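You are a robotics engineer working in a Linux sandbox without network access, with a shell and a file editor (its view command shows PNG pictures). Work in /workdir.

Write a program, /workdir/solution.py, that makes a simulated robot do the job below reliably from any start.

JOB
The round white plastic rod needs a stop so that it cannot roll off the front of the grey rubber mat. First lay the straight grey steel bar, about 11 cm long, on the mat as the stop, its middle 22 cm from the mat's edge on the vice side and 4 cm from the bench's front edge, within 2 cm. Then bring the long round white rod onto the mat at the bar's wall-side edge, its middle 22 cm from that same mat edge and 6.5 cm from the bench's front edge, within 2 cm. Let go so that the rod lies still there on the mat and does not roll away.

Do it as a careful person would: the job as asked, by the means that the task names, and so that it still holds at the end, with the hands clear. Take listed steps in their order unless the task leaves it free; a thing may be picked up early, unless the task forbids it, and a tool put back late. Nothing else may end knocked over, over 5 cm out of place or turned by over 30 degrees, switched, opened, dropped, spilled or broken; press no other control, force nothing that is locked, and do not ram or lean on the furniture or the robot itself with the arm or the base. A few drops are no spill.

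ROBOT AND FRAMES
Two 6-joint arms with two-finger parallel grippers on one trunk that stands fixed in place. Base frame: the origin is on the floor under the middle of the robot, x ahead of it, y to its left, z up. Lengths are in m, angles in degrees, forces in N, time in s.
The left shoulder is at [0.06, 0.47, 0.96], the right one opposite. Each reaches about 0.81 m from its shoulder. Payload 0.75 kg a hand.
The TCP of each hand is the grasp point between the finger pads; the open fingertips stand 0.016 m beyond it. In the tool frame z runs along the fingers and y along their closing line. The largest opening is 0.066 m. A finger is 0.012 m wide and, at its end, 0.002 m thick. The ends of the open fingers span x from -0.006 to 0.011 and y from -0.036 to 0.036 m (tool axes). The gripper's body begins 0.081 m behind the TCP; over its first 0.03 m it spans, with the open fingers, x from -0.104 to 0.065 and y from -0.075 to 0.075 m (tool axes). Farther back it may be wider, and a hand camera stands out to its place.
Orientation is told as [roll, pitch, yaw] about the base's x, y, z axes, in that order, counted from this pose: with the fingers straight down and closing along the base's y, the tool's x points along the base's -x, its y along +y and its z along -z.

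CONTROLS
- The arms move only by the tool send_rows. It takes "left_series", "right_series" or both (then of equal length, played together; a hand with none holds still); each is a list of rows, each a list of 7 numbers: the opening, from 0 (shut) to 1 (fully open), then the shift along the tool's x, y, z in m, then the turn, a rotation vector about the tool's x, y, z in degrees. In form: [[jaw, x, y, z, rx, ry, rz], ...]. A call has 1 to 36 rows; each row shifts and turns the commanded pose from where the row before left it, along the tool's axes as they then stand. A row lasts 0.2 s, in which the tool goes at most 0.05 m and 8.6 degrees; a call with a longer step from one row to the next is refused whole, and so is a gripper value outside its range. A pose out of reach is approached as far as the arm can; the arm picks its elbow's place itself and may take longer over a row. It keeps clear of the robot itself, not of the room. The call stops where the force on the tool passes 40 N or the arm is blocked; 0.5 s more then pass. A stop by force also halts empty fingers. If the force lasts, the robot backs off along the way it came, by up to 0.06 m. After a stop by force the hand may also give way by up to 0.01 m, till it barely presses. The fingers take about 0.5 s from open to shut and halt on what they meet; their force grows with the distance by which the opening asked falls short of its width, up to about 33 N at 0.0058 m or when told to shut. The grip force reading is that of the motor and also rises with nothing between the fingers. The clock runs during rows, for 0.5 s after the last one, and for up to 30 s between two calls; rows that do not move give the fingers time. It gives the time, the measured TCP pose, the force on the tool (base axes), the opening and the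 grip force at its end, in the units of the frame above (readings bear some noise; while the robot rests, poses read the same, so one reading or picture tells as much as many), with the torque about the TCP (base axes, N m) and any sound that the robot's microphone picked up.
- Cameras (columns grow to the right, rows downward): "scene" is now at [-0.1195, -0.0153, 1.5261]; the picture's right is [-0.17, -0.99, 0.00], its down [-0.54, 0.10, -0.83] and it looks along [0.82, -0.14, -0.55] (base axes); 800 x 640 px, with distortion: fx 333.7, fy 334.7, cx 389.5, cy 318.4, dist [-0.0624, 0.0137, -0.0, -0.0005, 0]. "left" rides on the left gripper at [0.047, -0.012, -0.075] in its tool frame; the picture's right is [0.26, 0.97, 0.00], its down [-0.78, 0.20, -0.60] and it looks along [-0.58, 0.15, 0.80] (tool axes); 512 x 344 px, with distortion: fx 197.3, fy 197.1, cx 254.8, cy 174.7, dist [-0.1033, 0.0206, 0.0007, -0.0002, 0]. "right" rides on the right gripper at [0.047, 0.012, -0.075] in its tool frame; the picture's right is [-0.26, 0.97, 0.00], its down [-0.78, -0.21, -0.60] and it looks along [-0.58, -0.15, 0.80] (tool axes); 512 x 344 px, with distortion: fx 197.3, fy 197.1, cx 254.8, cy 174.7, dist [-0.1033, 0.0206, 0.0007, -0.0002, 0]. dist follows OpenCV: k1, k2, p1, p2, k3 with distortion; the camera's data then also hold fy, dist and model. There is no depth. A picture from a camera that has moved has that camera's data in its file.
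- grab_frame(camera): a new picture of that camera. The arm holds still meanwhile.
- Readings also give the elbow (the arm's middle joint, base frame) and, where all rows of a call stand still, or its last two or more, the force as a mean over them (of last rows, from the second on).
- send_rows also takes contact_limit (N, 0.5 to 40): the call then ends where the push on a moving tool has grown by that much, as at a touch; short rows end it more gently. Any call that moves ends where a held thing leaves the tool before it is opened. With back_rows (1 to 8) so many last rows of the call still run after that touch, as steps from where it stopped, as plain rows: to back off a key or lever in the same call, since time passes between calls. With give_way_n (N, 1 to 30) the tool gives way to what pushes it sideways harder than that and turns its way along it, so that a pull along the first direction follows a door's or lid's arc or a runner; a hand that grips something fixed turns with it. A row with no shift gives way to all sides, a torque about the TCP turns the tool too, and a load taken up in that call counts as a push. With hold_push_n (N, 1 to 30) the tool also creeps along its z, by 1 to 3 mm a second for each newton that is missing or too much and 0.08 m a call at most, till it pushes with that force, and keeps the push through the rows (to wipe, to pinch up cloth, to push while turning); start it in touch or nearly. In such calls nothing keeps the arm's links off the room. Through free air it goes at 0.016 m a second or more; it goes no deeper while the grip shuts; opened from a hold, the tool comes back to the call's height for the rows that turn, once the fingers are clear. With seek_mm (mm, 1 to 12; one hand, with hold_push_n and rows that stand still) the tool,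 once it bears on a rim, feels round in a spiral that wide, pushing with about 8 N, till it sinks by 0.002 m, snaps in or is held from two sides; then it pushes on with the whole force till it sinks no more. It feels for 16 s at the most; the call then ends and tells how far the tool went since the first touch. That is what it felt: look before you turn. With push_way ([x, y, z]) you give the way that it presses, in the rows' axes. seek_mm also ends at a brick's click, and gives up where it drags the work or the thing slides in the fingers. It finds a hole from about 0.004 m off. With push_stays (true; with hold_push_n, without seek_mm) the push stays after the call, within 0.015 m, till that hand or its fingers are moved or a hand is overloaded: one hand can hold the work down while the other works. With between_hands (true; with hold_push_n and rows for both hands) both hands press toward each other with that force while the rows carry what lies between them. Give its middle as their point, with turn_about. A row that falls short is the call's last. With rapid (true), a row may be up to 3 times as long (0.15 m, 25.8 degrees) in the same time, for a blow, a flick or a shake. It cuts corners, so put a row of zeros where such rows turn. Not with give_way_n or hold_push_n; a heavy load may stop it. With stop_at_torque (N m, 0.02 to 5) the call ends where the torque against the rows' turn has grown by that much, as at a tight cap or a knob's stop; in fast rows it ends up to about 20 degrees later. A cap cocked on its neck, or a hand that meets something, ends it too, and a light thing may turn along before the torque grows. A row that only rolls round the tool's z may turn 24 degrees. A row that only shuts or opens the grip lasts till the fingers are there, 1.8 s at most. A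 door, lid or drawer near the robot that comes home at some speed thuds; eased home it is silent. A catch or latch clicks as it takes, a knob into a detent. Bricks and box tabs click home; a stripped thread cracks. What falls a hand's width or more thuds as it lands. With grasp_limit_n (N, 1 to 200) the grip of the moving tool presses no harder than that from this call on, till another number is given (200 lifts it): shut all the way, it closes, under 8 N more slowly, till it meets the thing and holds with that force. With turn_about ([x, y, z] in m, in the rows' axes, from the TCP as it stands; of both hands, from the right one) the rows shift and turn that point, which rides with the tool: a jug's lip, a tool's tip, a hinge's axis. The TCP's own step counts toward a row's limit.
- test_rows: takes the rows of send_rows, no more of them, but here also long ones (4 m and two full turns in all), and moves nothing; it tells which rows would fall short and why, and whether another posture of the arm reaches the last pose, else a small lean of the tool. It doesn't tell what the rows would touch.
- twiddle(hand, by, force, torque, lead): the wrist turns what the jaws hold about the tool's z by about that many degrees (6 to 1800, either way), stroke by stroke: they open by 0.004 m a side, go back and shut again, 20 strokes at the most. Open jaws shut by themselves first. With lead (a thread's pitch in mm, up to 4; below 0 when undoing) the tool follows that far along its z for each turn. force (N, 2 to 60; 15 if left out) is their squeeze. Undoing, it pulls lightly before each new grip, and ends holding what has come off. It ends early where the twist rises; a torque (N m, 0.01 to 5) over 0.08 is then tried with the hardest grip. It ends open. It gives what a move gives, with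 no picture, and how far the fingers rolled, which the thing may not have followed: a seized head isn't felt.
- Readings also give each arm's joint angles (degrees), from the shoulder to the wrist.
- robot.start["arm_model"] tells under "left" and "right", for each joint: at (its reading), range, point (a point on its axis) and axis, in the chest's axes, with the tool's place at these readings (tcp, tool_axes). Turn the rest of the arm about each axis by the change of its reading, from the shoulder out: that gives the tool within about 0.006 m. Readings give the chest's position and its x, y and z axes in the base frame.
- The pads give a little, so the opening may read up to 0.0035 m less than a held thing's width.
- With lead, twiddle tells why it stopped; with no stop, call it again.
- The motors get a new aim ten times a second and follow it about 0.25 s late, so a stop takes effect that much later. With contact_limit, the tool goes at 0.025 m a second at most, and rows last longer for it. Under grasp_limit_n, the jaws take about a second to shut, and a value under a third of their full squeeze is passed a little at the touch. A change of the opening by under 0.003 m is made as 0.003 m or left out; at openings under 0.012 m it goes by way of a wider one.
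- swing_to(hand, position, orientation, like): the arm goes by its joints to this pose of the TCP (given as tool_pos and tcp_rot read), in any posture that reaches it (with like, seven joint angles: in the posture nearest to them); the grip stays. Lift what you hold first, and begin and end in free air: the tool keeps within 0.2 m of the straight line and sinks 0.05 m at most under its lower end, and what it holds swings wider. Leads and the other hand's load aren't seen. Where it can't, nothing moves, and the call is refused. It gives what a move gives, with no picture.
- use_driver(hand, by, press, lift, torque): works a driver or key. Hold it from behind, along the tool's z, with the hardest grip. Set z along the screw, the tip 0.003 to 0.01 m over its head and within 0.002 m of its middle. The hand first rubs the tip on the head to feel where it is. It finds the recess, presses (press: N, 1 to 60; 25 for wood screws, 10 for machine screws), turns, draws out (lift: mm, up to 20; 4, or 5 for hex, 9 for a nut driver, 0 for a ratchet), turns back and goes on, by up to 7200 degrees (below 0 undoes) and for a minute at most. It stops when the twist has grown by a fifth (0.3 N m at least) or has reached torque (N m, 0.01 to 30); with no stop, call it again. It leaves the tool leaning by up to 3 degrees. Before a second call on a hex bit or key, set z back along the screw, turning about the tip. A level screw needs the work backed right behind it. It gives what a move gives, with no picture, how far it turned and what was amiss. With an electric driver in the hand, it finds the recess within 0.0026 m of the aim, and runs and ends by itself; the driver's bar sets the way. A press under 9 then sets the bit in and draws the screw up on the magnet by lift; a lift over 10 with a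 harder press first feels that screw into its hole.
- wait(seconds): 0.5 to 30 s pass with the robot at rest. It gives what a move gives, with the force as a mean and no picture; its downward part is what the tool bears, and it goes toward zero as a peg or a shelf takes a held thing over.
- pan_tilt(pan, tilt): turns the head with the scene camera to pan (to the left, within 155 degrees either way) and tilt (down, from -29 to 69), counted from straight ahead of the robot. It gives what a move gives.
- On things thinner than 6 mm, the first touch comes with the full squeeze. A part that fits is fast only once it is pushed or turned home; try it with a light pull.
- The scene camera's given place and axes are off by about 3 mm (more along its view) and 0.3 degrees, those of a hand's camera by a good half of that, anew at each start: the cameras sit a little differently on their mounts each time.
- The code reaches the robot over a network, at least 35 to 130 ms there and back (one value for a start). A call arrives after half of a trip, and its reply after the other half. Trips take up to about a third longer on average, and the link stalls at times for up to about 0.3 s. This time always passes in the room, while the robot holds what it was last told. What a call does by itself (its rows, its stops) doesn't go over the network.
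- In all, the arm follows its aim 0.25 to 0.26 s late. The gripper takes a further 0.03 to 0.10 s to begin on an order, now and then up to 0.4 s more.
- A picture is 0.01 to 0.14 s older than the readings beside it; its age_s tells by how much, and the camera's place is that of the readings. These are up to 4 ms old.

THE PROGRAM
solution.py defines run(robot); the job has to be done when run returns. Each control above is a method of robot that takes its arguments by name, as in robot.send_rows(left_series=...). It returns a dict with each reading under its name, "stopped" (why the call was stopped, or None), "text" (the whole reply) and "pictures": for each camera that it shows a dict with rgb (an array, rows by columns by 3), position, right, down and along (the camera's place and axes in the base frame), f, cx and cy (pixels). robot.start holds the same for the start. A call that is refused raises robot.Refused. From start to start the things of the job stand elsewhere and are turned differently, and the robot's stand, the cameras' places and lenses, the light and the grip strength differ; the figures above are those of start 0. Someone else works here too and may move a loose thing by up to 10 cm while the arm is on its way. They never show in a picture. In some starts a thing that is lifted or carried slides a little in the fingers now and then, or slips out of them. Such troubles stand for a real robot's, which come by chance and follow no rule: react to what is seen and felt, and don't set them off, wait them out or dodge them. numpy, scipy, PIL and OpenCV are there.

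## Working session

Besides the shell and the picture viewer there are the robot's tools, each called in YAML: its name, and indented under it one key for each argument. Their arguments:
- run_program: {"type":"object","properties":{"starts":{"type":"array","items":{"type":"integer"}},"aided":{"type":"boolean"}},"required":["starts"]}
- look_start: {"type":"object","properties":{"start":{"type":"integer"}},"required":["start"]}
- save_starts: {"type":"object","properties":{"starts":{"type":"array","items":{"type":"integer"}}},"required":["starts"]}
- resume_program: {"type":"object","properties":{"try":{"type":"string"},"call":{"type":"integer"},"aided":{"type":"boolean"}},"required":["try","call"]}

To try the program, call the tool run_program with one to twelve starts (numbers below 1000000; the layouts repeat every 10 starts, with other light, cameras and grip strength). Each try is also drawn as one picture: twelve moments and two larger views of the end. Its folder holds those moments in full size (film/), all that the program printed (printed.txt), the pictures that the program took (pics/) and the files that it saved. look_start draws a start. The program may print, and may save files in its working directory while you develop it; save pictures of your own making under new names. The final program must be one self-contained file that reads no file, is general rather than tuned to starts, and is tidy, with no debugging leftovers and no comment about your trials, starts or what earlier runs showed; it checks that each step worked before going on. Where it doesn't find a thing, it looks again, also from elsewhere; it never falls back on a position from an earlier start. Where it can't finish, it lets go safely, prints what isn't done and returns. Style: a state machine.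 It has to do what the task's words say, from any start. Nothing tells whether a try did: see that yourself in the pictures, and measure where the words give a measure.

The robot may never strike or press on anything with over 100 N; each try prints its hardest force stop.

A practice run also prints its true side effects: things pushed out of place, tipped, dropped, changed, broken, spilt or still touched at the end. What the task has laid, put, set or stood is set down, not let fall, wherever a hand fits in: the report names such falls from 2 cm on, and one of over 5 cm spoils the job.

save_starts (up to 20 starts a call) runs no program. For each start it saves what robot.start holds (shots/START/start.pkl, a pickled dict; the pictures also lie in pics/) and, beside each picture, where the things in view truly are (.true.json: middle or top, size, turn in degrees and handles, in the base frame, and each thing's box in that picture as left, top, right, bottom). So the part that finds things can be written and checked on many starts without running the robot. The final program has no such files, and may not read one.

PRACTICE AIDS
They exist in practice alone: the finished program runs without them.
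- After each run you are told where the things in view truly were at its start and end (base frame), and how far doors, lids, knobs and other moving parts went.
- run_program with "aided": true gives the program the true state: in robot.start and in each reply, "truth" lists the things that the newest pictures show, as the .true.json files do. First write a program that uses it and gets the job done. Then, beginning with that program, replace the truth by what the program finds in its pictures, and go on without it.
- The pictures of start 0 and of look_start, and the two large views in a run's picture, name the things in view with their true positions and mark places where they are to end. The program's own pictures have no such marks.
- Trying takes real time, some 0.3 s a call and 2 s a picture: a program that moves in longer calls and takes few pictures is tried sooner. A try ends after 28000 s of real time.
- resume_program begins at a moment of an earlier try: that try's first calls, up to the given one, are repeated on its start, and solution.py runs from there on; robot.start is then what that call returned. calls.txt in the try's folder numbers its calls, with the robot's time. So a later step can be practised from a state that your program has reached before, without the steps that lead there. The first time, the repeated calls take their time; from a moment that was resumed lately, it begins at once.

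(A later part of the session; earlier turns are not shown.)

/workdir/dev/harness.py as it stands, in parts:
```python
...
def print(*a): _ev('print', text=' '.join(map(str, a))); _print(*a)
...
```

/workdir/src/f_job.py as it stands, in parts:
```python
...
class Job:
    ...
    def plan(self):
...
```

run_program:
  starts: [30,31,32,33,34,35,36,37,38,39]

```text
start 30: the program ran to its end; ended at 277 s after 178 calls; force stops 0; side effects: none; picture: runs/014_start30/film.png
truly, at the start (base frame, m): tarnished steel bar middle [0.451, 0.075, 0.889], turned -90.0 degrees; rubber bench mat top [0.425, -0.31, 0.888], turned -90.0 degrees; long white rod middle [0.376, 0.1, 0.884], turned -90.0 degrees; throttle safety catch middle [0.493, -0.187, 0.948], turned to -0.0 degrees (shut 0.0, open 65.0); aluminium workpiece middle [0.33, 0.285, 1.023], turned -90.0 degrees; air hose coupler middle [0.48, -0.247, 0.908], turned -12.0 degrees; coupler locking sleeve middle [0.484, -0.226, 0.908], slid to -0.0 (shut 0.0, open 0.005); throttle lever middle [0.501, -0.149, 0.942], turned to -0.0 degrees (shut 0.0, open 10.0); vice jaw middle [0.318, 0.288, 0.955], slid to -0.0004 (shut -0.036, open 0.07); vice handle middle [0.224, 0.288, 0.933], turned to -39.4 degrees (shut 0.0, open 360.0); air die grinder middle [0.502, -0.144, 0.912], turned -12.0 degrees; fine buffing disc middle [0.535, 0.007, 0.909], turned -12.0 degrees; grinder spindle middle [0.531, -0.014, 0.909], turned to 0.0 degrees (shut 0.0, open 360.0); vice tommy bar middle [0.222, 0.33, 0.882], slid to -0.0 (shut 0.0, open 0.132); lamp power switch middle [0.329, -0.15, 0.767], turned to 14.0 degrees (shut -14.0, open 14.0); rubber bench mat middle [0.58, -0.395, 0.884],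 turned -91.0 degrees
truly, at the end (base frame, m): tarnished steel bar middle [0.395, -0.25, 0.897], turned -88.0 degrees; rubber bench mat top [0.425, -0.31, 0.888], turned -90.0 degrees; long white rod middle [0.419, -0.254, 0.892], turned -86.0 degrees; aluminium workpiece middle [0.33, 0.285, 1.023], turned -90.0 degrees; vice jaw middle [0.318, 0.288, 0.955], slid to -0.0004 (shut -0.036, open 0.07); vice handle middle [0.224, 0.288, 0.933], turned to -39.4 degrees (shut 0.0, open 360.0); vice tommy bar middle [0.222, 0.33, 0.882], slid to -0.0 (shut 0.0, open 0.132); air hose coupler middle [0.48, -0.247, 0.908], turned -12.0 degrees; coupler locking sleeve middle [0.484, -0.226, 0.908], slid to -0.0 (shut 0.0, open 0.005); rubber bench mat middle [0.58, -0.395, 0.884], turned -91.0 degrees; throttle safety catch middle [0.493, -0.187, 0.948], turned to -0.0 degrees (shut 0.0, open 65.0); chalk jar lid middle [0.643, 0.321, 0.933], turned -90.0 degrees; throttle lever middle [0.501, -0.149, 0.942], turned to -0.0 degrees (shut 0.0, open 10.0)
truly, parts that move: throttle safety catch turns from 0 (shut) to 65 (open) degrees: -0 at the start, -0 to -0 on the way, -0 at the end; coupler locking sleeve slides from 0 (shut) to 5 (open) mm: -0 at the start, -0 to -0 on the way, -0 at the end; throttle lever turns from 0 (shut) to 10 (open) degrees: -0 at the start, -0 to -0 on the way, -0 at the end; vice jaw slides from -36 (shut) to 70 (open) mm: -0.4 at the start, -0.4 to -0.4 on the way, -0.4 at the end; vice handle turns from 0 (shut) to 360 (open) degrees: -39.4 at the start, -39.4 to -39.4 on the way, -39.4 at the end; grinder spindle turns from 0 (shut) to 360 (open) degrees: 0 at the start, 0 to 0 on the way, 0 at the end; vice tommy bar slides from 0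 (shut) to 132 (open) mm: -0 at the start, -0 to -0 on the way, -0 at the end; lamp power switch turns from -14 (shut) to 14 (open) degrees: 14 at the start, 14 to 14 on the way, 14 at the end
APPROACH: the hand's camera does not find the steel bar where it was
Done: the bar lies on the mat as the stop, and the rod lies still at its wall side.

start 31: the program ran to its end; ended at 178 s after 122 calls; force stops 0; side effects: none; picture: runs/014_start31/film.png
truly, at the start (base frame, m): tarnished steel bar middle [0.423, 0.394, 0.889], turned -90.0 degrees; rubber bench mat top [0.375, 0.04, 0.888], turned -90.0 degrees; long white rod middle [0.323, 0.42, 0.884], turned -90.0 degrees; aluminium workpiece middle [0.28, 0.635, 1.023], turned -90.0 degrees; air hose middle [0.586, -0.411, 0.905]; vice jaw middle [0.268, 0.638, 0.955], slid to -0.0004 (shut -0.036, open 0.07); red shop rag middle [0.617, -0.525, 0.891], its own corners [[0.518, -0.524, 0.882], [0.564, -0.55, 0.881], [0.716, -0.607, 0.883], [0.674, -0.412, 0.881]], 52% lying open; fine buffing disc middle [0.485, 0.357, 0.909], turned -12.0 degrees; grinder spindle middle [0.481, 0.336, 0.909], turned to 0.0 degrees (shut 0.0, open 360.0); vice handle middle [0.174, 0.638, 0.933], turned to -39.4 degrees (shut 0.0, open 360.0); rag can lid middle [0.599, 0.54, 1.064], turned -90.0 degrees; throttle lever middle [0.451, 0.201, 0.942], turned to -0.0 degrees (shut 0.0, open 10.0); air die grinder middle [0.452, 0.207, 0.912], turned -12.0 degrees; stainless rag can middle [0.599, 0.54, 0.971], turned -90.0 degrees; vice tommy bar middle [0.171, 0.68, 0.882], slid to -0.0 (shut 0.0, open 0.132); steel bushing middle [0.575, 0.338, 0.888], turned -90.0 degrees
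truly, at the end (base frame, m): tarnished steel bar middle [0.348, 0.094, 0.897], turned -89.0 degrees; rubber bench mat top [0.375, 0.04, 0.888], turned -90.0 degrees; long white rod middle [0.368, 0.096, 0.892], turned -88.0 degrees; aluminium workpiece middle [0.28, 0.635, 1.023], turned -90.0 degrees; vice jaw middle [0.268, 0.638, 0.955], slid to -0.0004 (shut -0.036, open 0.07); vice handle middle [0.174, 0.638, 0.933], turned to -39.4 degrees (shut 0.0, open 360.0); fine buffing disc middle [0.485, 0.357, 0.909], turned -12.0 degrees; grinder spindle middle [0.481, 0.336, 0.909], turned to 0.0 degrees (shut 0.0, open 360.0); rag can lid middle [0.599, 0.54, 1.064], turned -90.0 degrees; vice tommy bar middle [0.171, 0.68, 0.882], slid to -0.0 (shut 0.0, open 0.132); stainless rag can middle [0.599, 0.54, 0.971], turned -90.0 degrees; throttle lever middle [0.451, 0.201, 0.942], turned to -0.0 degrees (shut 0.0, open 10.0); air die grinder middle [0.452, 0.207, 0.912], turned -12.0 degrees; air hose middle [0.586, -0.411, 0.905]; throttle safety catch middle [0.443, 0.163, 0.948], turned to -0.0 degrees (shut 0.0, open 65.0); steel bushing middle [0.575, 0.338, 0.888], turned -90.0 degrees
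truly, parts that move: vice jaw slides from -36 (shut) to 70 (open) mm: -0.4 at the start, -0.4 to -0.4 on the way, -0.4 at the end; grinder spindle turns from 0 (shut) to 360 (open) degrees: 0 at the start, 0 to 0 on the way, 0 at the end; vice handle turns from 0 (shut) to 360 (open) degrees: -39.4 at the start, -39.4 to -39.4 on the way, -39.4 at the end; throttle lever turns from 0 (shut) to 10 (open) degrees: -0 at the start, -0 to -0 on the way, -0 at the end; vice tommy bar slides from 0 (shut) to 132 (open) mm: -0 at the start, -0 to -0 on the way, -0 at the end; throttle safety catch turns from 0 (shut) to 65 (open) degrees: -0 at the start, -0 to -0 on the way, -0 at the end; lamp power switch turns from -14 (shut) to 14 (open) degrees: 14 at the start, 14 to 14 on the way, 14 at the end; coupler locking sleeve slides from 0 (shut) to 5 (open) mm: -0 at the start, -0 to -0 on the way, -0 at the end
Done: the bar lies on the mat as the stop, and the rod lies still at its wall side.

start 32: the program ran to its end; ended at 180 s after 128 calls; force stops 0; side effects: none; picture: runs/014_start32/film.png
truly, at the start (base frame, m): tarnished steel bar middle [0.46, 0.351, 0.889], turned -90.0 degrees; rubber bench mat top [0.425, -0.01, 0.888], turned -90.0 degrees; long white rod middle [0.386, 0.403, 0.884], turned -90.0 degrees; aluminium workpiece middle [0.33, 0.585, 1.023], turned -90.0 degrees; air hose middle [0.636, -0.461, 0.905]; vice jaw middle [0.318, 0.588, 0.955], slid to -0.0004 (shut -0.036, open 0.07); vice handle middle [0.224, 0.588, 0.933], turned to -39.4 degrees (shut 0.0, open 360.0); red shop rag middle [0.667, -0.575, 0.891], its own corners [[0.568, -0.574, 0.882], [0.614, -0.6, 0.881], [0.766, -0.657, 0.883],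 [0.724, -0.462, 0.881]], 52% lying open; vice tommy bar middle [0.221, 0.63, 0.882], slid to -0.0 (shut 0.0, open 0.132); fine buffing disc middle [0.535, 0.307, 0.909], turned -12.0 degrees; grinder spindle middle [0.531, 0.286, 0.909], turned to 0.0 degrees (shut 0.0, open 360.0); throttle lever middle [0.501, 0.151, 0.942], turned to -0.0 degrees (shut 0.0, open 10.0); rag can lid middle [0.65, 0.49, 1.064], turned -90.0 degrees; air die grinder middle [0.502, 0.157, 0.912], turned -12.0 degrees; stainless rag can middle [0.65, 0.49, 0.971], turned -90.0 degrees; rubber bench mat middle [0.581, -0.094, 0.884], turned -91.0 degrees
truly, at the end (base frame, m): tarnished steel bar middle [0.388, 0.051, 0.897], turned -89.0 degrees; rubber bench mat top [0.425, -0.01, 0.888], turned -90.0 degrees; long white rod middle [0.411, 0.048, 0.892], turned -89.0 degrees; aluminium workpiece middle [0.33, 0.585, 1.023], turned -90.0 degrees; vice jaw middle [0.318, 0.588, 0.955], slid to -0.0004 (shut -0.036, open 0.07); vice handle middle [0.224, 0.588, 0.933], turned to -39.4 degrees (shut 0.0, open 360.0); vice tommy bar middle [0.221, 0.63, 0.882], slid to -0.0 (shut 0.0, open 0.132); rag can lid middle [0.65, 0.49, 1.064], turned -90.0 degrees; fine buffing disc middle [0.535, 0.307, 0.909], turned -12.0 degrees; grinder spindle middle [0.531, 0.286, 0.909], turned to 0.0 degrees (shut 0.0, open 360.0); stainless rag can middle [0.65, 0.49, 0.971], turned -90.0 degrees; air hose middle [0.636, -0.461, 0.905]; throttle lever middle [0.501, 0.151, 0.942], turned to -0.0 degrees (shut 0.0, open 10.0); air die grinder middle [0.502, 0.157, 0.912], turned -12.0 degrees; chalk jar lid middle [0.643, 0.621, 0.933], turned -90.0 degrees
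truly, parts that move: vice jaw slides from -36 (shut) to 70 (open) mm: -0.4 at the start, -0.4 to -0.4 on the way, -0.4 at the end; vice handle turns from 0 (shut) to 360 (open) degrees: -39.4 at the start, -39.4 to -39.4 on the way, -39.4 at the end; vice tommy bar slides from 0 (shut) to 132 (open) mm: -0 at the start, -0 to -0 on the way, -0 at the end; grinder spindle turns from 0 (shut) to 360 (open) degrees: 0 at the start, 0 to 0 on the way, 0 at the end; throttle lever turns from 0 (shut) to 10 (open) degrees: -0 at the start, -0 to -0 on the way, -0 at the end; throttle safety catch turns from 0 (shut) to 65 (open) degrees: -0 at the start, -0 to -0 on the way, -0 at the end; lamp power switch turns from -14 (shut) to 14 (open) degrees: 14 at the start, 14 to 14 on the way, 14 at the end; coupler locking sleeve slides from 0 (shut) to 5 (open) mm: -0 at the start, -0 to -0 on the way, -0 at the end
Done: the bar lies on the mat as the stop, and the rod lies still at its wall side.

start 33: the program ran to its end; ended at 176 s after 129 calls; force stops 0; side effects: none; picture: runs/014_start33/film.png
truly, at the start (base frame, m): tarnished steel bar middle [0.402, 0.396, 0.889], turned -90.0 degrees; rubber bench mat top [0.375, 0.04, 0.888], turned -90.0 degrees; long white rod middle [0.319, 0.405, 0.884], turned -90.0 degrees; aluminium workpiece middle [0.28, 0.635, 1.023], turned -90.0 degrees; vice jaw middle [0.268, 0.638, 0.955], slid to -0.0004 (shut -0.036, open 0.07); air hose middle [0.586, -0.411, 0.905]; red shop rag middle [0.617, -0.525, 0.891], its own corners [[0.518, -0.524, 0.882], [0.564, -0.55, 0.881], [0.716, -0.607, 0.883], [0.674, -0.412, 0.881]], 52% lying open; rag can lid middle [0.599, 0.54, 1.064], turned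 -90.0 degrees; fine buffing disc middle [0.485, 0.357, 0.909], turned -12.0 degrees; vice handle middle [0.174, 0.638, 0.933], turned to -39.4 degrees (shut 0.0, open 360.0); grinder spindle middle [0.481, 0.336, 0.909], turned to 0.0 degrees (shut 0.0, open 360.0); stainless rag can middle [0.599, 0.54, 0.971], turned -90.0 degrees; vice tommy bar middle [0.171, 0.68, 0.882], slid to -0.0 (shut 0.0, open 0.132); throttle lever middle [0.451, 0.201, 0.942], turned to -0.0 degrees (shut 0.0, open 10.0); chalk jar lid middle [0.593, 0.671, 0.933], turned -90.0 degrees; air die grinder middle [0.452, 0.207, 0.912], turned -12.0 degrees
truly, at the end (base frame, m): tarnished steel bar middle [0.341, 0.099, 0.897], turned -90.0 degrees; rubber bench mat top [0.375, 0.04, 0.888], turned -90.0 degrees; long white rod middle [0.365, 0.095, 0.892], turned -89.0 degrees; aluminium workpiece middle [0.28, 0.635, 1.023], turned -90.0 degrees; vice jaw middle [0.268, 0.638, 0.955], slid to -0.0004 (shut -0.036, open 0.07); vice handle middle [0.174, 0.638, 0.933], turned to -39.4 degrees (shut 0.0, open 360.0); fine buffing disc middle [0.485, 0.357, 0.909], turned -12.0 degrees; grinder spindle middle [0.481, 0.336, 0.909], turned to 0.0 degrees (shut 0.0, open 360.0); rag can lid middle [0.599, 0.54, 1.064], turned -90.0 degrees; vice tommy bar middle [0.171, 0.68, 0.882], slid to -0.0 (shut 0.0, open 0.132); throttle lever middle [0.451, 0.201, 0.942], turned to -0.0 degrees (shut 0.0, open 10.0); stainless rag can middle [0.599, 0.54, 0.971], turned -90.0 degrees; air die grinder middle [0.452, 0.207, 0.912], turned -12.0 degrees; air hose middle [0.586, -0.411, 0.905]; throttle safety catch middle [0.443, 0.163, 0.948], turned to -0.0 degrees (shut 0.0, open 65.0); steel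 bushing middle [0.575, 0.338, 0.888], turned -90.0 degrees
truly, parts that move: vice jaw slides from -36 (shut) to 70 (open) mm: -0.4 at the start, -0.4 to -0.4 on the way, -0.4 at the end; vice handle turns from 0 (shut) to 360 (open) degrees: -39.4 at the start, -39.4 to -39.4 on the way, -39.4 at the end; grinder spindle turns from 0 (shut) to 360 (open) degrees: 0 at the start, 0 to 0 on the way, 0 at the end; vice tommy bar slides from 0 (shut) to 132 (open) mm: -0 at the start, -0 to -0 on the way, -0 at the end; throttle lever turns from 0 (shut) to 10 (open) degrees: -0 at the start, -0 to -0 on the way, -0 at the end; throttle safety catch turns from 0 (shut) to 65 (open) degrees: -0 at the start, -0 to -0 on the way, -0 at the end; coupler locking sleeve slides from 0 (shut) to 5 (open) mm: -0 at the start, -0 to -0 on the way, -0 at the end; lamp power switch turns from -14 (shut) to 14 (open) degrees: 14 at the start, 14 to 14 on the way, 14 at the end
Done: the bar lies on the mat as the stop, and the rod lies still at its wall side.

start 34: the program ran to its end; ended at 404 s after 258 calls; force stops 0; side effects: none; picture: runs/014_start34/film.png
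truly, at the start (base frame, m): tarnished steel bar middle [0.526, 0.238, 0.889], turned -90.0 degrees; rubber bench mat top [0.475, -0.16, 0.888], turned -90.0 degrees; long white rod middle [0.433, 0.232, 0.884], turned -90.0 degrees; aluminium workpiece middle [0.38, 0.435, 1.023], turned -90.0 degrees; vice jaw middle [0.368, 0.438, 0.955], slid to -0.0004 (shut -0.036, open 0.07); vice handle middle [0.274, 0.438, 0.933], turned to -39.4 degrees (shut 0.0, open 360.0); throttle safety catch middle [0.543, -0.037, 0.948], turned to -0.0 degrees (shut 0.0, open 65.0); air hose coupler middle [0.53, -0.097, 0.908], turned -12.0 degrees; coupler locking sleeve middle [0.534, -0.076, 0.908], slid to -0.0 (shut 0.0, open 0.005); throttle lever middle [0.551, 0.001, 0.942], turned to -0.0 degrees (shut 0.0, open 10.0); air die grinder middle [0.552, 0.007, 0.912], turned -12.0 degrees; lamp power switch middle [0.379, 0.0, 0.767], turned to 14.0 degrees (shut -14.0, open 14.0); vice tommy bar middle [0.271, 0.48, 0.882], slid to -0.0 (shut 0.0, open 0.132); grinder spindle middle [0.581, 0.136, 0.909], turned to 0.0 degrees (shut 0.0, open 360.0); fine buffing disc middle [0.585, 0.157, 0.909], turned -12.0 degrees; rag can lid middle [0.7, 0.34, 1.064], turned -90.0 degrees
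truly, at the end (base frame, m): tarnished steel bar middle [0.445, -0.108, 0.897], turned -92.0 degrees; rubber bench mat top [0.475, -0.16, 0.888], turned -90.0 degrees; long white rod middle [0.469, -0.103, 0.892], turned -94.0 degrees; aluminium workpiece middle [0.38, 0.435, 1.023], turned -90.0 degrees; vice jaw middle [0.368, 0.438, 0.955], slid to -0.0004 (shut -0.036, open 0.07); vice handle middle [0.274, 0.438, 0.933], turned to -39.4 degrees (shut 0.0, open 360.0); vice tommy bar middle [0.271, 0.48, 0.882], slid to -0.0 (shut 0.0, open 0.132); rag can lid middle [0.7, 0.34, 1.064], turned -90.0 degrees
truly, parts that move: vice jaw slides from -36 (shut) to 70 (open) mm: -0.4 at the start, -0.4 to -0.4 on the way, -0.4 at the end; vice handle turns from 0 (shut) to 360 (open) degrees: -39.4 at the start, -39.4 to -39.4 on the way, -39.4 at the end; throttle safety catch turns from 0 (shut) to 65 (open) degrees: -0 at the start, -0 to -0 on the way, -0 at the end; coupler locking sleeve slides from 0 (shut) to 5 (open) mm: -0 at the start, -0 to -0 on the way, -0 at the end; throttle lever turns from 0 (shut) to 10 (open) degrees: -0 at the start, -0 to -0 on the way, -0 at the end; lamp power switch turns from -14 (shut) to 14 (open) degrees: 14 at the start, 14 to 14 on the way, 14 at the end; vice tommy bar slides from 0 (shut) to 132 (open) mm: -0 at the start, -0 to -0 on the way, -0 at the end; grinder spindle turns from 0 (shut) to 360 (open) degrees: 0 at the start, 0 to 0 on the way, 0 at the end
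APPROACH: the hand's camera does not find the steel bar where it was
Done: the bar lies on the mat as the stop, and the rod lies still at its wall side.

start 35: the program ran to its end; ended at 221 s after 151 calls; force stops 0; side effects: none; picture: runs/014_start35/film.png
truly, at the start (base frame, m): tarnished steel bar middle [0.48, 0.384, 0.889], turned -90.0 degrees; rubber bench mat top [0.425, -0.01, 0.888], turned -90.0 degrees; long white rod middle [0.369, 0.405, 0.884], turned -90.0 degrees; air hose middle [0.636, -0.461, 0.905]; aluminium workpiece middle [0.33, 0.585, 1.023], turned -90.0 degrees; red shop rag middle [0.667, -0.575, 0.891], its own corners [[0.568, -0.574, 0.882], [0.614, -0.6, 0.881], [0.766, -0.657, 0.883], [0.724, -0.462, 0.881]], 52% lying open; vice jaw middle [0.318, 0.588, 0.955], slid to -0.0004 (shut -0.036, open 0.07); throttle lever middle [0.501, 0.151, 0.942], turned to -0.0 degrees (shut 0.0, open 10.0); grinder spindle middle [0.531, 0.286, 0.909], turned to 0.0 degrees (shut 0.0, open 360.0); fine buffing disc middle [0.535, 0.307, 0.909], turned -12.0 degrees; vice handle middle [0.224, 0.588, 0.933], turned to -39.4 degrees (shut 0.0, open 360.0); air die grinder middle [0.502, 0.157, 0.912], turned -12.0 degrees; coupler locking sleeve middle [0.484, 0.074, 0.908], slid to -0.0 (shut 0.0, open 0.005); rag can lid middle [0.65, 0.49, 1.064], turned -90.0 degrees; air hose coupler middle [0.48, 0.053, 0.908], turned -12.0 degrees; vice tommy bar middle [0.221, 0.63, 0.882], slid to -0.0 (shut 0.0, open 0.132)
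truly, at the end (base frame, m): tarnished steel bar middle [0.39, 0.044, 0.897], turned -95.0 degrees; rubber bench mat top [0.425, -0.01, 0.888], turned -90.0 degrees; long white rod middle [0.413, 0.044, 0.892], turned -96.0 degrees; aluminium workpiece middle [0.33, 0.585, 1.023], turned -90.0 degrees; vice jaw middle [0.318, 0.588, 0.955], slid to -0.0004 (shut -0.036, open 0.07); vice handle middle [0.224, 0.588, 0.933], turned to -39.4 degrees (shut 0.0, open 360.0); vice tommy bar middle [0.221, 0.63, 0.882], slid to -0.0 (shut 0.0, open 0.132); rag can lid middle [0.65, 0.49, 1.064], turned -90.0 degrees; fine buffing disc middle [0.535, 0.307, 0.909], turned -12.0 degrees; grinder spindle middle [0.531, 0.286, 0.909], turned to 0.0 degrees (shut 0.0, open 360.0); stainless rag can middle [0.65, 0.49, 0.971], turned -90.0 degrees; air hose middle [0.636, -0.461, 0.905]; throttle lever middle [0.501, 0.151, 0.942], turned to -0.0 degrees (shut 0.0, open 10.0); chalk jar lid middle [0.643, 0.621, 0.933], turned -90.0 degrees; air die grinder middle [0.502, 0.157, 0.912], turned -12.0 degrees
truly, parts that move: vice jaw slides from -36 (shut) to 70 (open) mm: -0.4 at the start, -0.4 to -0.4 on the way, -0.4 at the end; throttle lever turns from 0 (shut) to 10 (open) degrees: -0 at the start, -0 to -0 on the way, -0 at the end; grinder spindle turns from 0 (shut) to 360 (open) degrees: 0 at the start, 0 to 0 on the way, 0 at the end; vice handle turns from 0 (shut) to 360 (open) degrees: -39.4 at the start, -39.4 to -39.4 on the way, -39.4 at the end; coupler locking sleeve slides from 0 (shut) to 5 (open) mm: -0 at the start, -0 to -0 on the way, -0 at the end; vice tommy bar slides from 0 (shut) to 132 (open) mm: -0 at the start, -0 to -0 on the way, -0 at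 the end; throttle safety catch turns from 0 (shut) to 65 (open) degrees: -0 at the start, -0 to -0 on the way, -0 at the end; lamp power switch turns from -14 (shut) to 14 (open) degrees: 14 at the start, 14 to 14 on the way, 14 at the end
CARRY: the left arm was stopped: stopped in row 8 (left hand): the held thing left the tool; the commanded pose is now the measured one
Done: the bar lies on the mat as the stop, and the rod lies still at its wall side.

start 36: the program ran to its end; ended at 334 s after 219 calls; force stops 0; side effects: none; picture: runs/014_start36/film.png
truly, at the start (base frame, m): tarnished steel bar middle [0.51, 0.093, 0.889], turned -90.0 degrees; rubber bench mat top [0.475, -0.26, 0.888], turned -90.0 degrees; long white rod middle [0.445, 0.113, 0.884], turned -90.0 degrees; air hose coupler middle [0.53, -0.197, 0.908], turned -12.0 degrees; throttle safety catch middle [0.543, -0.137, 0.948], turned to -0.0 degrees (shut 0.0, open 65.0); aluminium workpiece middle [0.38, 0.335, 1.023], turned -90.0 degrees; coupler locking sleeve middle [0.534, -0.176, 0.908], slid to -0.0 (shut 0.0, open 0.005); vice jaw middle [0.368, 0.338, 0.955], slid to -0.0004 (shut -0.036, open 0.07); throttle lever middle [0.551, -0.099, 0.942], turned to -0.0 degrees (shut 0.0, open 10.0); vice handle middle [0.274, 0.338, 0.933], turned to -39.4 degrees (shut 0.0, open 360.0); air die grinder middle [0.552, -0.093, 0.912], turned -12.0 degrees; fine buffing disc middle [0.585, 0.057, 0.909], turned -12.0 degrees; grinder spindle middle [0.581, 0.036, 0.909], turned to 0.0 degrees (shut 0.0, open 360.0); lamp power switch middle [0.379, -0.1, 0.767], turned to 14.0 degrees (shut -14.0, open 14.0); vice tommy bar middle [0.271, 0.38, 0.882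], slid to -0.0 (shut 0.0, open 0.132); rubber bench mat middle [0.631, -0.344, 0.884], turned -91.0 degrees
truly, at the end (base frame, m): tarnished steel bar middle [0.439, -0.205, 0.897], turned -91.0 degrees; rubber bench mat top [0.475, -0.26, 0.888], turned -90.0 degrees; long white rod middle [0.456, -0.205, 0.892], turned -91.0 degrees; aluminium workpiece middle [0.38, 0.335, 1.023], turned -90.0 degrees; vice jaw middle [0.368, 0.338, 0.955], slid to -0.0004 (shut -0.036, open 0.07); vice handle middle [0.274, 0.338, 0.933], turned to -39.4 degrees (shut 0.0, open 360.0); vice tommy bar middle [0.271, 0.38, 0.882], slid to -0.0 (shut 0.0, open 0.132); air hose coupler middle [0.53, -0.197, 0.908], turned -12.0 degrees
truly, parts that move: throttle safety catch turns from 0 (shut) to 65 (open) degrees: -0 at the start, -0 to -0 on the way, -0 at the end; coupler locking sleeve slides from 0 (shut) to 5 (open) mm: -0 at the start, -0 to -0 on the way, -0 at the end; vice jaw slides from -36 (shut) to 70 (open) mm: -0.4 at the start, -0.4 to -0.4 on the way, -0.4 at the end; throttle lever turns from 0 (shut) to 10 (open) degrees: -0 at the start, -0 to -0 on the way, -0 at the end; vice handle turns from 0 (shut) to 360 (open) degrees: -39.4 at the start, -39.4 to -39.4 on the way, -39.4 at the end; grinder spindle turns from 0 (shut) to 360 (open) degrees: 0 at the start, 0 to 0 on the way, 0 at the end; lamp power switch turns from -14 (shut) to 14 (open) degrees: 14 at the start, 14 to 14 on the way, 14 at the end; vice tommy bar slides from 0 (shut) to 132 (open) mm: -0 at the start, -0 to -0 on the way, -0 at the end
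APPROACH: the hand's camera does not find the steel bar where it was
Done: the bar lies on the mat as the stop, and the rod lies still at its wall side.

start 37: the program ran to its end; ended at 183 s after 132 calls; force stops 0; side effects: none; picture: runs/014_start37/film.png
truly, at the start (base frame, m): tarnished steel bar middle [0.351, 0.471, 0.889], turned -90.0 degrees; rubber bench mat top [0.325, 0.04, 0.888], turned -90.0 degrees; long white rod middle [0.281, 0.452, 0.884], turned -90.0 degrees; air hose middle [0.536, -0.411, 0.905]; fine buffing disc middle [0.435, 0.357, 0.909], turned -12.0 degrees; grinder spindle middle [0.431, 0.336, 0.909], turned to 0.0 degrees (shut 0.0, open 360.0); red shop rag middle [0.567, -0.525, 0.891], its own corners [[0.468, -0.524, 0.882], [0.514, -0.55, 0.881], [0.666, -0.607, 0.883], [0.624, -0.412, 0.881]], 52% lying open; throttle lever middle [0.401, 0.201, 0.942], turned to -0.0 degrees (shut 0.0, open 10.0); air die grinder middle [0.402, 0.207, 0.912], turned -12.0 degrees; rag can lid middle [0.549, 0.54, 1.064], turned -90.0 degrees; aluminium workpiece middle [0.23, 0.635, 1.023], turned -90.0 degrees; throttle safety catch middle [0.393, 0.163, 0.948], turned to -0.0 degrees (shut 0.0, open 65.0); steel bushing middle [0.525, 0.338, 0.888], turned -90.0 degrees; stainless rag can middle [0.549, 0.54, 0.971], turned -90.0 degrees; vice jaw middle [0.218, 0.638, 0.955], slid to -0.0004 (shut -0.036, open 0.07); oil bottle nozzle cap middle [0.593, 0.238, 1.03], turned -90.0 degrees
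truly, at the end (base frame, m): tarnished steel bar middle [0.289, 0.098, 0.897], turned -90.0 degrees; rubber bench mat top [0.325, 0.04, 0.888], turned -90.0 degrees; long white rod middle [0.313, 0.095, 0.892], turned -89.0 degrees; aluminium workpiece middle [0.23, 0.635, 1.023], turned -90.0 degrees; vice jaw middle [0.218, 0.638, 0.955], slid to -0.0004 (shut -0.036, open 0.07); rag can lid middle [0.549, 0.54, 1.064], turned -90.0 degrees; fine buffing disc middle [0.435, 0.357, 0.909], turned -12.0 degrees; grinder spindle middle [0.431, 0.336, 0.909], turned to 0.0 degrees (shut 0.0, open 360.0); vice handle middle [0.124, 0.638, 0.933], turned to -39.4 degrees (shut 0.0, open 360.0); stainless rag can middle [0.549, 0.54, 0.971], turned -90.0 degrees; air hose middle [0.536, -0.411, 0.905]; throttle lever middle [0.401, 0.201, 0.942], turned to -0.0 degrees (shut 0.0, open 10.0); air die grinder middle [0.402, 0.207, 0.912], turned -12.0 degrees; vice tommy bar middle [0.121, 0.68, 0.882], slid to -0.0 (shut 0.0, open 0.132); steel bushing middle [0.525, 0.338, 0.888], turned -90.0 degrees; throttle safety catch middle [0.393, 0.163, 0.948], turned to -0.0 degrees (shut 0.0, open 65.0)
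truly, parts that move: grinder spindle turns from 0 (shut) to 360 (open) degrees: 0 at the start, 0 to 0 on the way, 0 at the end; throttle lever turns from 0 (shut) to 10 (open) degrees: -0 at the start, -0 to -0 on the way, -0 at the end; throttle safety catch turns from 0 (shut) to 65 (open) degrees: -0 at the start, -0 to -0 on the way, -0 at the end; vice jaw slides from -36 (shut) to 70 (open) mm: -0.4 at the start, -0.4 to -0.4 on the way, -0.4 at the end; vice handle turns from 0 (shut) to 360 (open) degrees: -39.4 at the start, -39.4 to -39.4 on the way, -39.4 at the end; vice tommy bar slides from 0 (shut) to 132 (open) mm: -0 at the start, -0 to -0 on the way, -0 at the end; lamp power switch turns from -14 (shut) to 14 (open) degrees: 14 at the start, 14 to 14 on the way, 14 at the end; coupler locking sleeve slides from 0 (shut) to 5 (open) mm: -0 at the start, -0 to -0 on the way, -0 at the end
Done: the bar lies on the mat as the stop, and the rod lies still at its wall side.

start 38: the program ran to its end; ended at 291 s after 200 calls; force stops 0; side effects: none; picture: runs/014_start38/film.png
truly, at the start (base frame, m): tarnished steel bar middle [0.45, 0.152, 0.889], turned -90.0 degrees; rubber bench mat top [0.475, -0.26, 0.888], turned -90.0 degrees; long white rod middle [0.42, 0.109, 0.884], turned -90.0 degrees; throttle safety catch middle [0.543, -0.137, 0.948], turned to -0.0 degrees (shut 0.0, open 65.0); aluminium workpiece middle [0.38, 0.335, 1.023], turned -90.0 degrees; vice handle middle [0.274, 0.338, 0.933], turned to -39.4 degrees (shut 0.0, open 360.0); vice jaw middle [0.368, 0.338, 0.955], slid to -0.0004 (shut -0.036, open 0.07); air hose coupler middle [0.53, -0.197, 0.908], turned -12.0 degrees; coupler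 locking sleeve middle [0.534, -0.176, 0.908], slid to -0.0 (shut 0.0, open 0.005); throttle lever middle [0.551, -0.099, 0.942], turned to -0.0 degrees (shut 0.0, open 10.0); air die grinder middle [0.552, -0.093, 0.912], turned -12.0 degrees; grinder spindle middle [0.581, 0.036, 0.909], turned to 0.0 degrees (shut 0.0, open 360.0); fine buffing disc middle [0.585, 0.057, 0.909], turned -12.0 degrees; lamp power switch middle [0.379, -0.1, 0.767], turned to 14.0 degrees (shut -14.0, open 14.0); vice tommy bar middle [0.271, 0.38, 0.882], slid to -0.0 (shut 0.0, open 0.132); rubber bench mat middle [0.631, -0.344, 0.884], turned -91.0 degrees
truly, at the end (base frame, m): tarnished steel bar middle [0.447, -0.205, 0.897], turned -89.0 degrees; rubber bench mat top [0.475, -0.26, 0.888], turned -90.0 degrees; long white rod middle [0.472, -0.201, 0.892], turned -90.0 degrees; aluminium workpiece middle [0.38, 0.335, 1.023], turned -90.0 degrees; vice jaw middle [0.368, 0.338, 0.955], slid to -0.0004 (shut -0.036, open 0.07); vice handle middle [0.274, 0.338, 0.933], turned to -39.4 degrees (shut 0.0, open 360.0); vice tommy bar middle [0.271, 0.38, 0.882], slid to -0.0 (shut 0.0, open 0.132); air hose coupler middle [0.53, -0.197, 0.908], turned -12.0 degrees
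truly, parts that move: throttle safety catch turns from 0 (shut) to 65 (open) degrees: -0 at the start, -0 to -0 on the way, -0 at the end; vice handle turns from 0 (shut) to 360 (open) degrees: -39.4 at the start, -39.4 to -39.4 on the way, -39.4 at the end; vice jaw slides from -36 (shut) to 70 (open) mm: -0.4 at the start, -0.4 to -0.4 on the way, -0.4 at the end; coupler locking sleeve slides from 0 (shut) to 5 (open) mm: -0 at the start, -0 to -0 on the way, -0 at the end; throttle lever turns from 0 (shut) to 10 (open) degrees: -0 at the start, -0 to -0 on the way, -0 at the end; grinder spindle turns from 0 (shut) to 360 (open) degrees: 0 at the start, 0 to 0 on the way, 0 at the end; lamp power switch turns from -14 (shut) to 14 (open) degrees: 14 at the start, 14 to 14 on the way, 14 at the end; vice tommy bar slides from 0 (shut) to 132 (open) mm: -0 at the start, -0 to -0 on the way, -0 at the end
Done: the bar lies on the mat as the stop, and the rod lies still at its wall side.

start 39: the program ran to its end; ended at 136 s after 41 calls; force stops 0; side effects: none; picture: runs/014_start39/film.png
truly, at the start (base frame, m): tarnished steel bar middle [0.528, 0.048, 0.889], turned -90.0 degrees; rubber bench mat top [0.475, -0.36, 0.888], turned -90.0 degrees; long white rod middle [0.447, 0.036, 0.884], turned -90.0 degrees; aluminium workpiece middle [0.38, 0.237, 1.024], turned -93.0 degrees; vice jaw middle [0.368, 0.237, 0.955], slid to -0.0004 (shut -0.036, open 0.07); vice handle middle [0.274, 0.238, 0.933], turned to -39.4 degrees (shut 0.0, open 360.0); vice tommy bar middle [0.271, 0.28, 0.882], slid to -0.0 (shut 0.0, open 0.132); throttle safety catch middle [0.543, -0.237, 0.948], turned to -0.0 degrees (shut 0.0, open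 65.0); air hose coupler middle [0.53, -0.297, 0.908], turned -12.0 degrees; coupler locking sleeve middle [0.534, -0.276, 0.908], slid to -0.0 (shut 0.0, open 0.005); throttle lever middle [0.551, -0.199, 0.942], turned to -0.0 degrees (shut 0.0, open 10.0); air die grinder middle [0.552, -0.194, 0.912], turned -12.0 degrees; lamp power switch middle [0.379, -0.2, 0.767], turned to 14.0 degrees (shut -14.0, open 14.0); rag can lid middle [0.7, 0.139, 1.064], turned -90.0 degrees; fine buffing disc middle [0.585, -0.043, 0.909], turned -12.0 degrees; stainless rag can middle [0.7, 0.139, 0.971], turned -90.0 degrees
truly, at the end (base frame, m): tarnished steel bar middle [0.623, 0.024, 0.889], turned -92.0 degrees; rubber bench mat top [0.475, -0.36, 0.888], turned -90.0 degrees; long white rod middle [0.447, 0.036, 0.884], turned -90.0 degrees; aluminium workpiece middle [0.38, 0.237, 1.024], turned -92.0 degrees; vice jaw middle [0.368, 0.237, 0.955], slid to -0.0004 (shut -0.036, open 0.07); vice handle middle [0.274, 0.238, 0.933], turned to -34.9 degrees (shut 0.0, open 360.0); vice tommy bar middle [0.271, 0.276, 0.878], slid to -0.0 (shut 0.0, open 0.132); air hose coupler middle [0.53, -0.297, 0.908], turned -12.0 degrees; coupler locking sleeve middle [0.534, -0.276, 0.908], slid to -0.0 (shut 0.0, open 0.005); throttle safety catch middle [0.543, -0.237, 0.948], turned to -0.0 degrees (shut 0.0, open 65.0); throttle lever middle [0.551, -0.199, 0.942], turned to -0.0 degrees (shut 0.0, open 10.0); rubber bench mat middle [0.63, -0.445, 0.884], turned -91.0 degrees
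truly, parts that move: vice jaw slides from -36 (shut) to 70 (open) mm: -0.4 at the start, -0.4 to -0.4 on the way, -0.4 at the end; vice handle turns from 0 (shut) to 360 (open) degrees: -39.4 at the start, -39.4 to -34.9 on the way, -34.9 at the end; vice tommy bar slides from 0 (shut) to 132 (open) mm: -0 at the start, -0 to -0 on the way, -0 at the end; throttle safety catch turns from 0 (shut) to 65 (open) degrees: -0 at the start, -0 to -0 on the way, -0 at the end; coupler locking sleeve slides from 0 (shut) to 5 (open) mm: -0 at the start, -0 to -0 on the way, -0 at the end; throttle lever turns from 0 (shut) to 10 (open) degrees: -0 at the start, -0 to -0 on the way, -0 at the end; lamp power switch turns from -14 (shut) to 14 (open) degrees: 14 at the start, 14 to 14 on the way, 14 at the end; grinder spindle turns from 0 (shut) to 360 (open) degrees: 0 at the start, 0 to 0 on the way, 0 at the end
APPROACH: the hand's camera does not find the steel bar where it was
PLAN: no hand can safely take the steel bar where it lies
PLAN: no hand can safely take the steel bar where it lies
PLAN: no hand can safely take the steel bar where it lies
PLAN: no hand can safely take the steel bar where it lies
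PLAN: no hand can safely take the steel bar where it lies
PLAN: no hand can safely take the steel bar where it lies
PLAN: no hand can safely take the steel bar where it lies
PLAN: no hand can safely take the steel bar where it lies
PLAN: no hand can safely take the steel bar where it lies
PLAN: no hand can safely take the steel bar where it lies
PLAN: no hand can safely take the steel bar where it lies
Not done: laying the steel bar and the white rod (no hand can safely take the steel bar where it lies).
```

```bash
cd /workdir && cp -r src dev/src_ctx5a
python dev/rep.py runs/014_start39 | head -8
```

```text
9   survey [ -0.2  -5.0] | bar [128.0 134.0] -89.1 s1.37 | rod [ 50.6 122.9] -89.5 s1.61
9   >> steel bar left off 0.00 lean 28 tilt -10 -10 to [0.094 0.1  ]
12   fit bar 0.68 [ -9.6  -0.3   0.5   2.6  -0.6  -0.7] at [128.2 119.5] -88.6 
15   fit bar -0.07 [-65.6 -12.7   3.3   1.7  -1.6   0.0] at [142.5  54.2] -85.4 
15   >> APPROACH: the hand's camera does not find the steel bar where it was
21   survey [ -0.2  -5.0] | bar [223.1 106.5] -91.9 s1.07 | rod [ 50.7 123.0] -89.5 s1.59
21   >> PLAN: no hand can safely take the steel bar where it lies
23   survey [ -0.1  -5.0] | bar [223.0 106.5] -91.9 s1.03 | rod [ 50.8 122.9] -89.5 s1.59
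```

View /workdir/runs/014_start39/film.png

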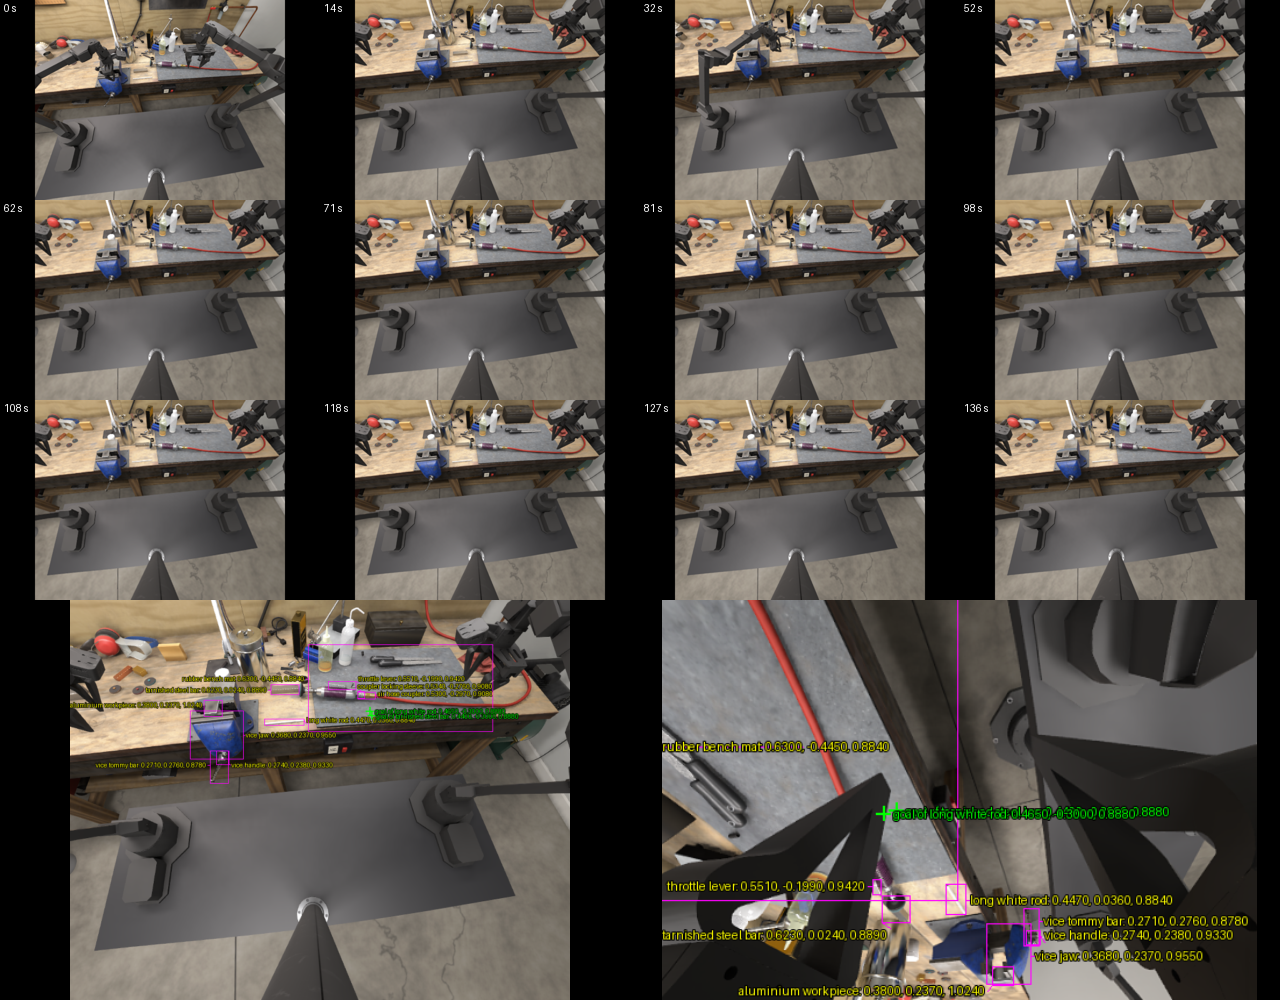

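```bash
cd /workdir && python - <<'E'
import pickle,numpy as np,glob
for f in ['runs/014_start39','runs/013_start29','runs/010_start9','runs/014_start30','runs/014_start36','runs/014_start38']:
    L=pickle.load(open(f+'/log.pkl','rb'))
    for i,(n,k,o) in enumerate(L[:4 if '39' in f else 1]):
        print(f[-7:],i,n,np.round(o['left_tool_pos'],3),np.round(o['left_tcp_rot']),o['left_contact_force'],o['left_elbow'])
import cv2
L=pickle.load(open('runs/014_start39/log.pkl','rb'))
P=L[0][2]['pictures']
a=P['scene']['rgb'][100:400,100:500]; a=cv2.resize(a,None,fx=2,fy=2,interpolation=cv2.INTER_CUBIC)
b=np.zeros((600,512,3),np.uint8); b[:344]=P['left']['rgb']
cv2.imwrite('pics/a.png',np.hstack([a,b])[...,::-1])
E
```

```text
start39 0 start [0.336 0.2   1.047] [  2.  -4. -78.] [-10.8, 6.1, -7.6] [0.1099, 0.422, 1.2582]
start39 1 send_rows [0.335 0.201 1.115] [  2.  -5. -78.] [-8.5, 9.7, -10.3] [0.1112, 0.4219, 1.2579]
start39 2 send_rows [0.278 0.471 1.145] [  1.  -1. -90.] [9.3, -1.4, 4.9] [-0.0119, 0.4689, 1.257]
start39 3 swing_to [0.279 0.471 1.141] [  0.  -0. -90.] [0.5, 0.9, 6.9] [-0.0089, 0.47, 1.258]
start29 0 start [0.35  0.201 1.049] [  2.  -8. -77.] [-10.4, 6.0, -7.7] [0.113, 0.423, 1.2579]
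_start9 0 start [0.384 0.638 1.036] [-1.  2.  0.] [-0.1, -0.3, -0.5] [0.1241, 0.5029, 1.2571]
start30 0 start [0.286 0.053 1.049] [ 1.  0. -0.] [-0.4, 0.7, 0.2] [0.1449, 0.312, 1.2071]
start36 0 start [0.337 0.108 1.049] [ 1.  0. -0.] [0.2, -0.4, -0.2] [0.157, 0.3431, 1.221]
start38 0 start [0.279 0.081 1.05 ] [ 1.  0. -0.] [0.5, 0.1, -1.1] [0.1331, 0.34, 1.227]
```

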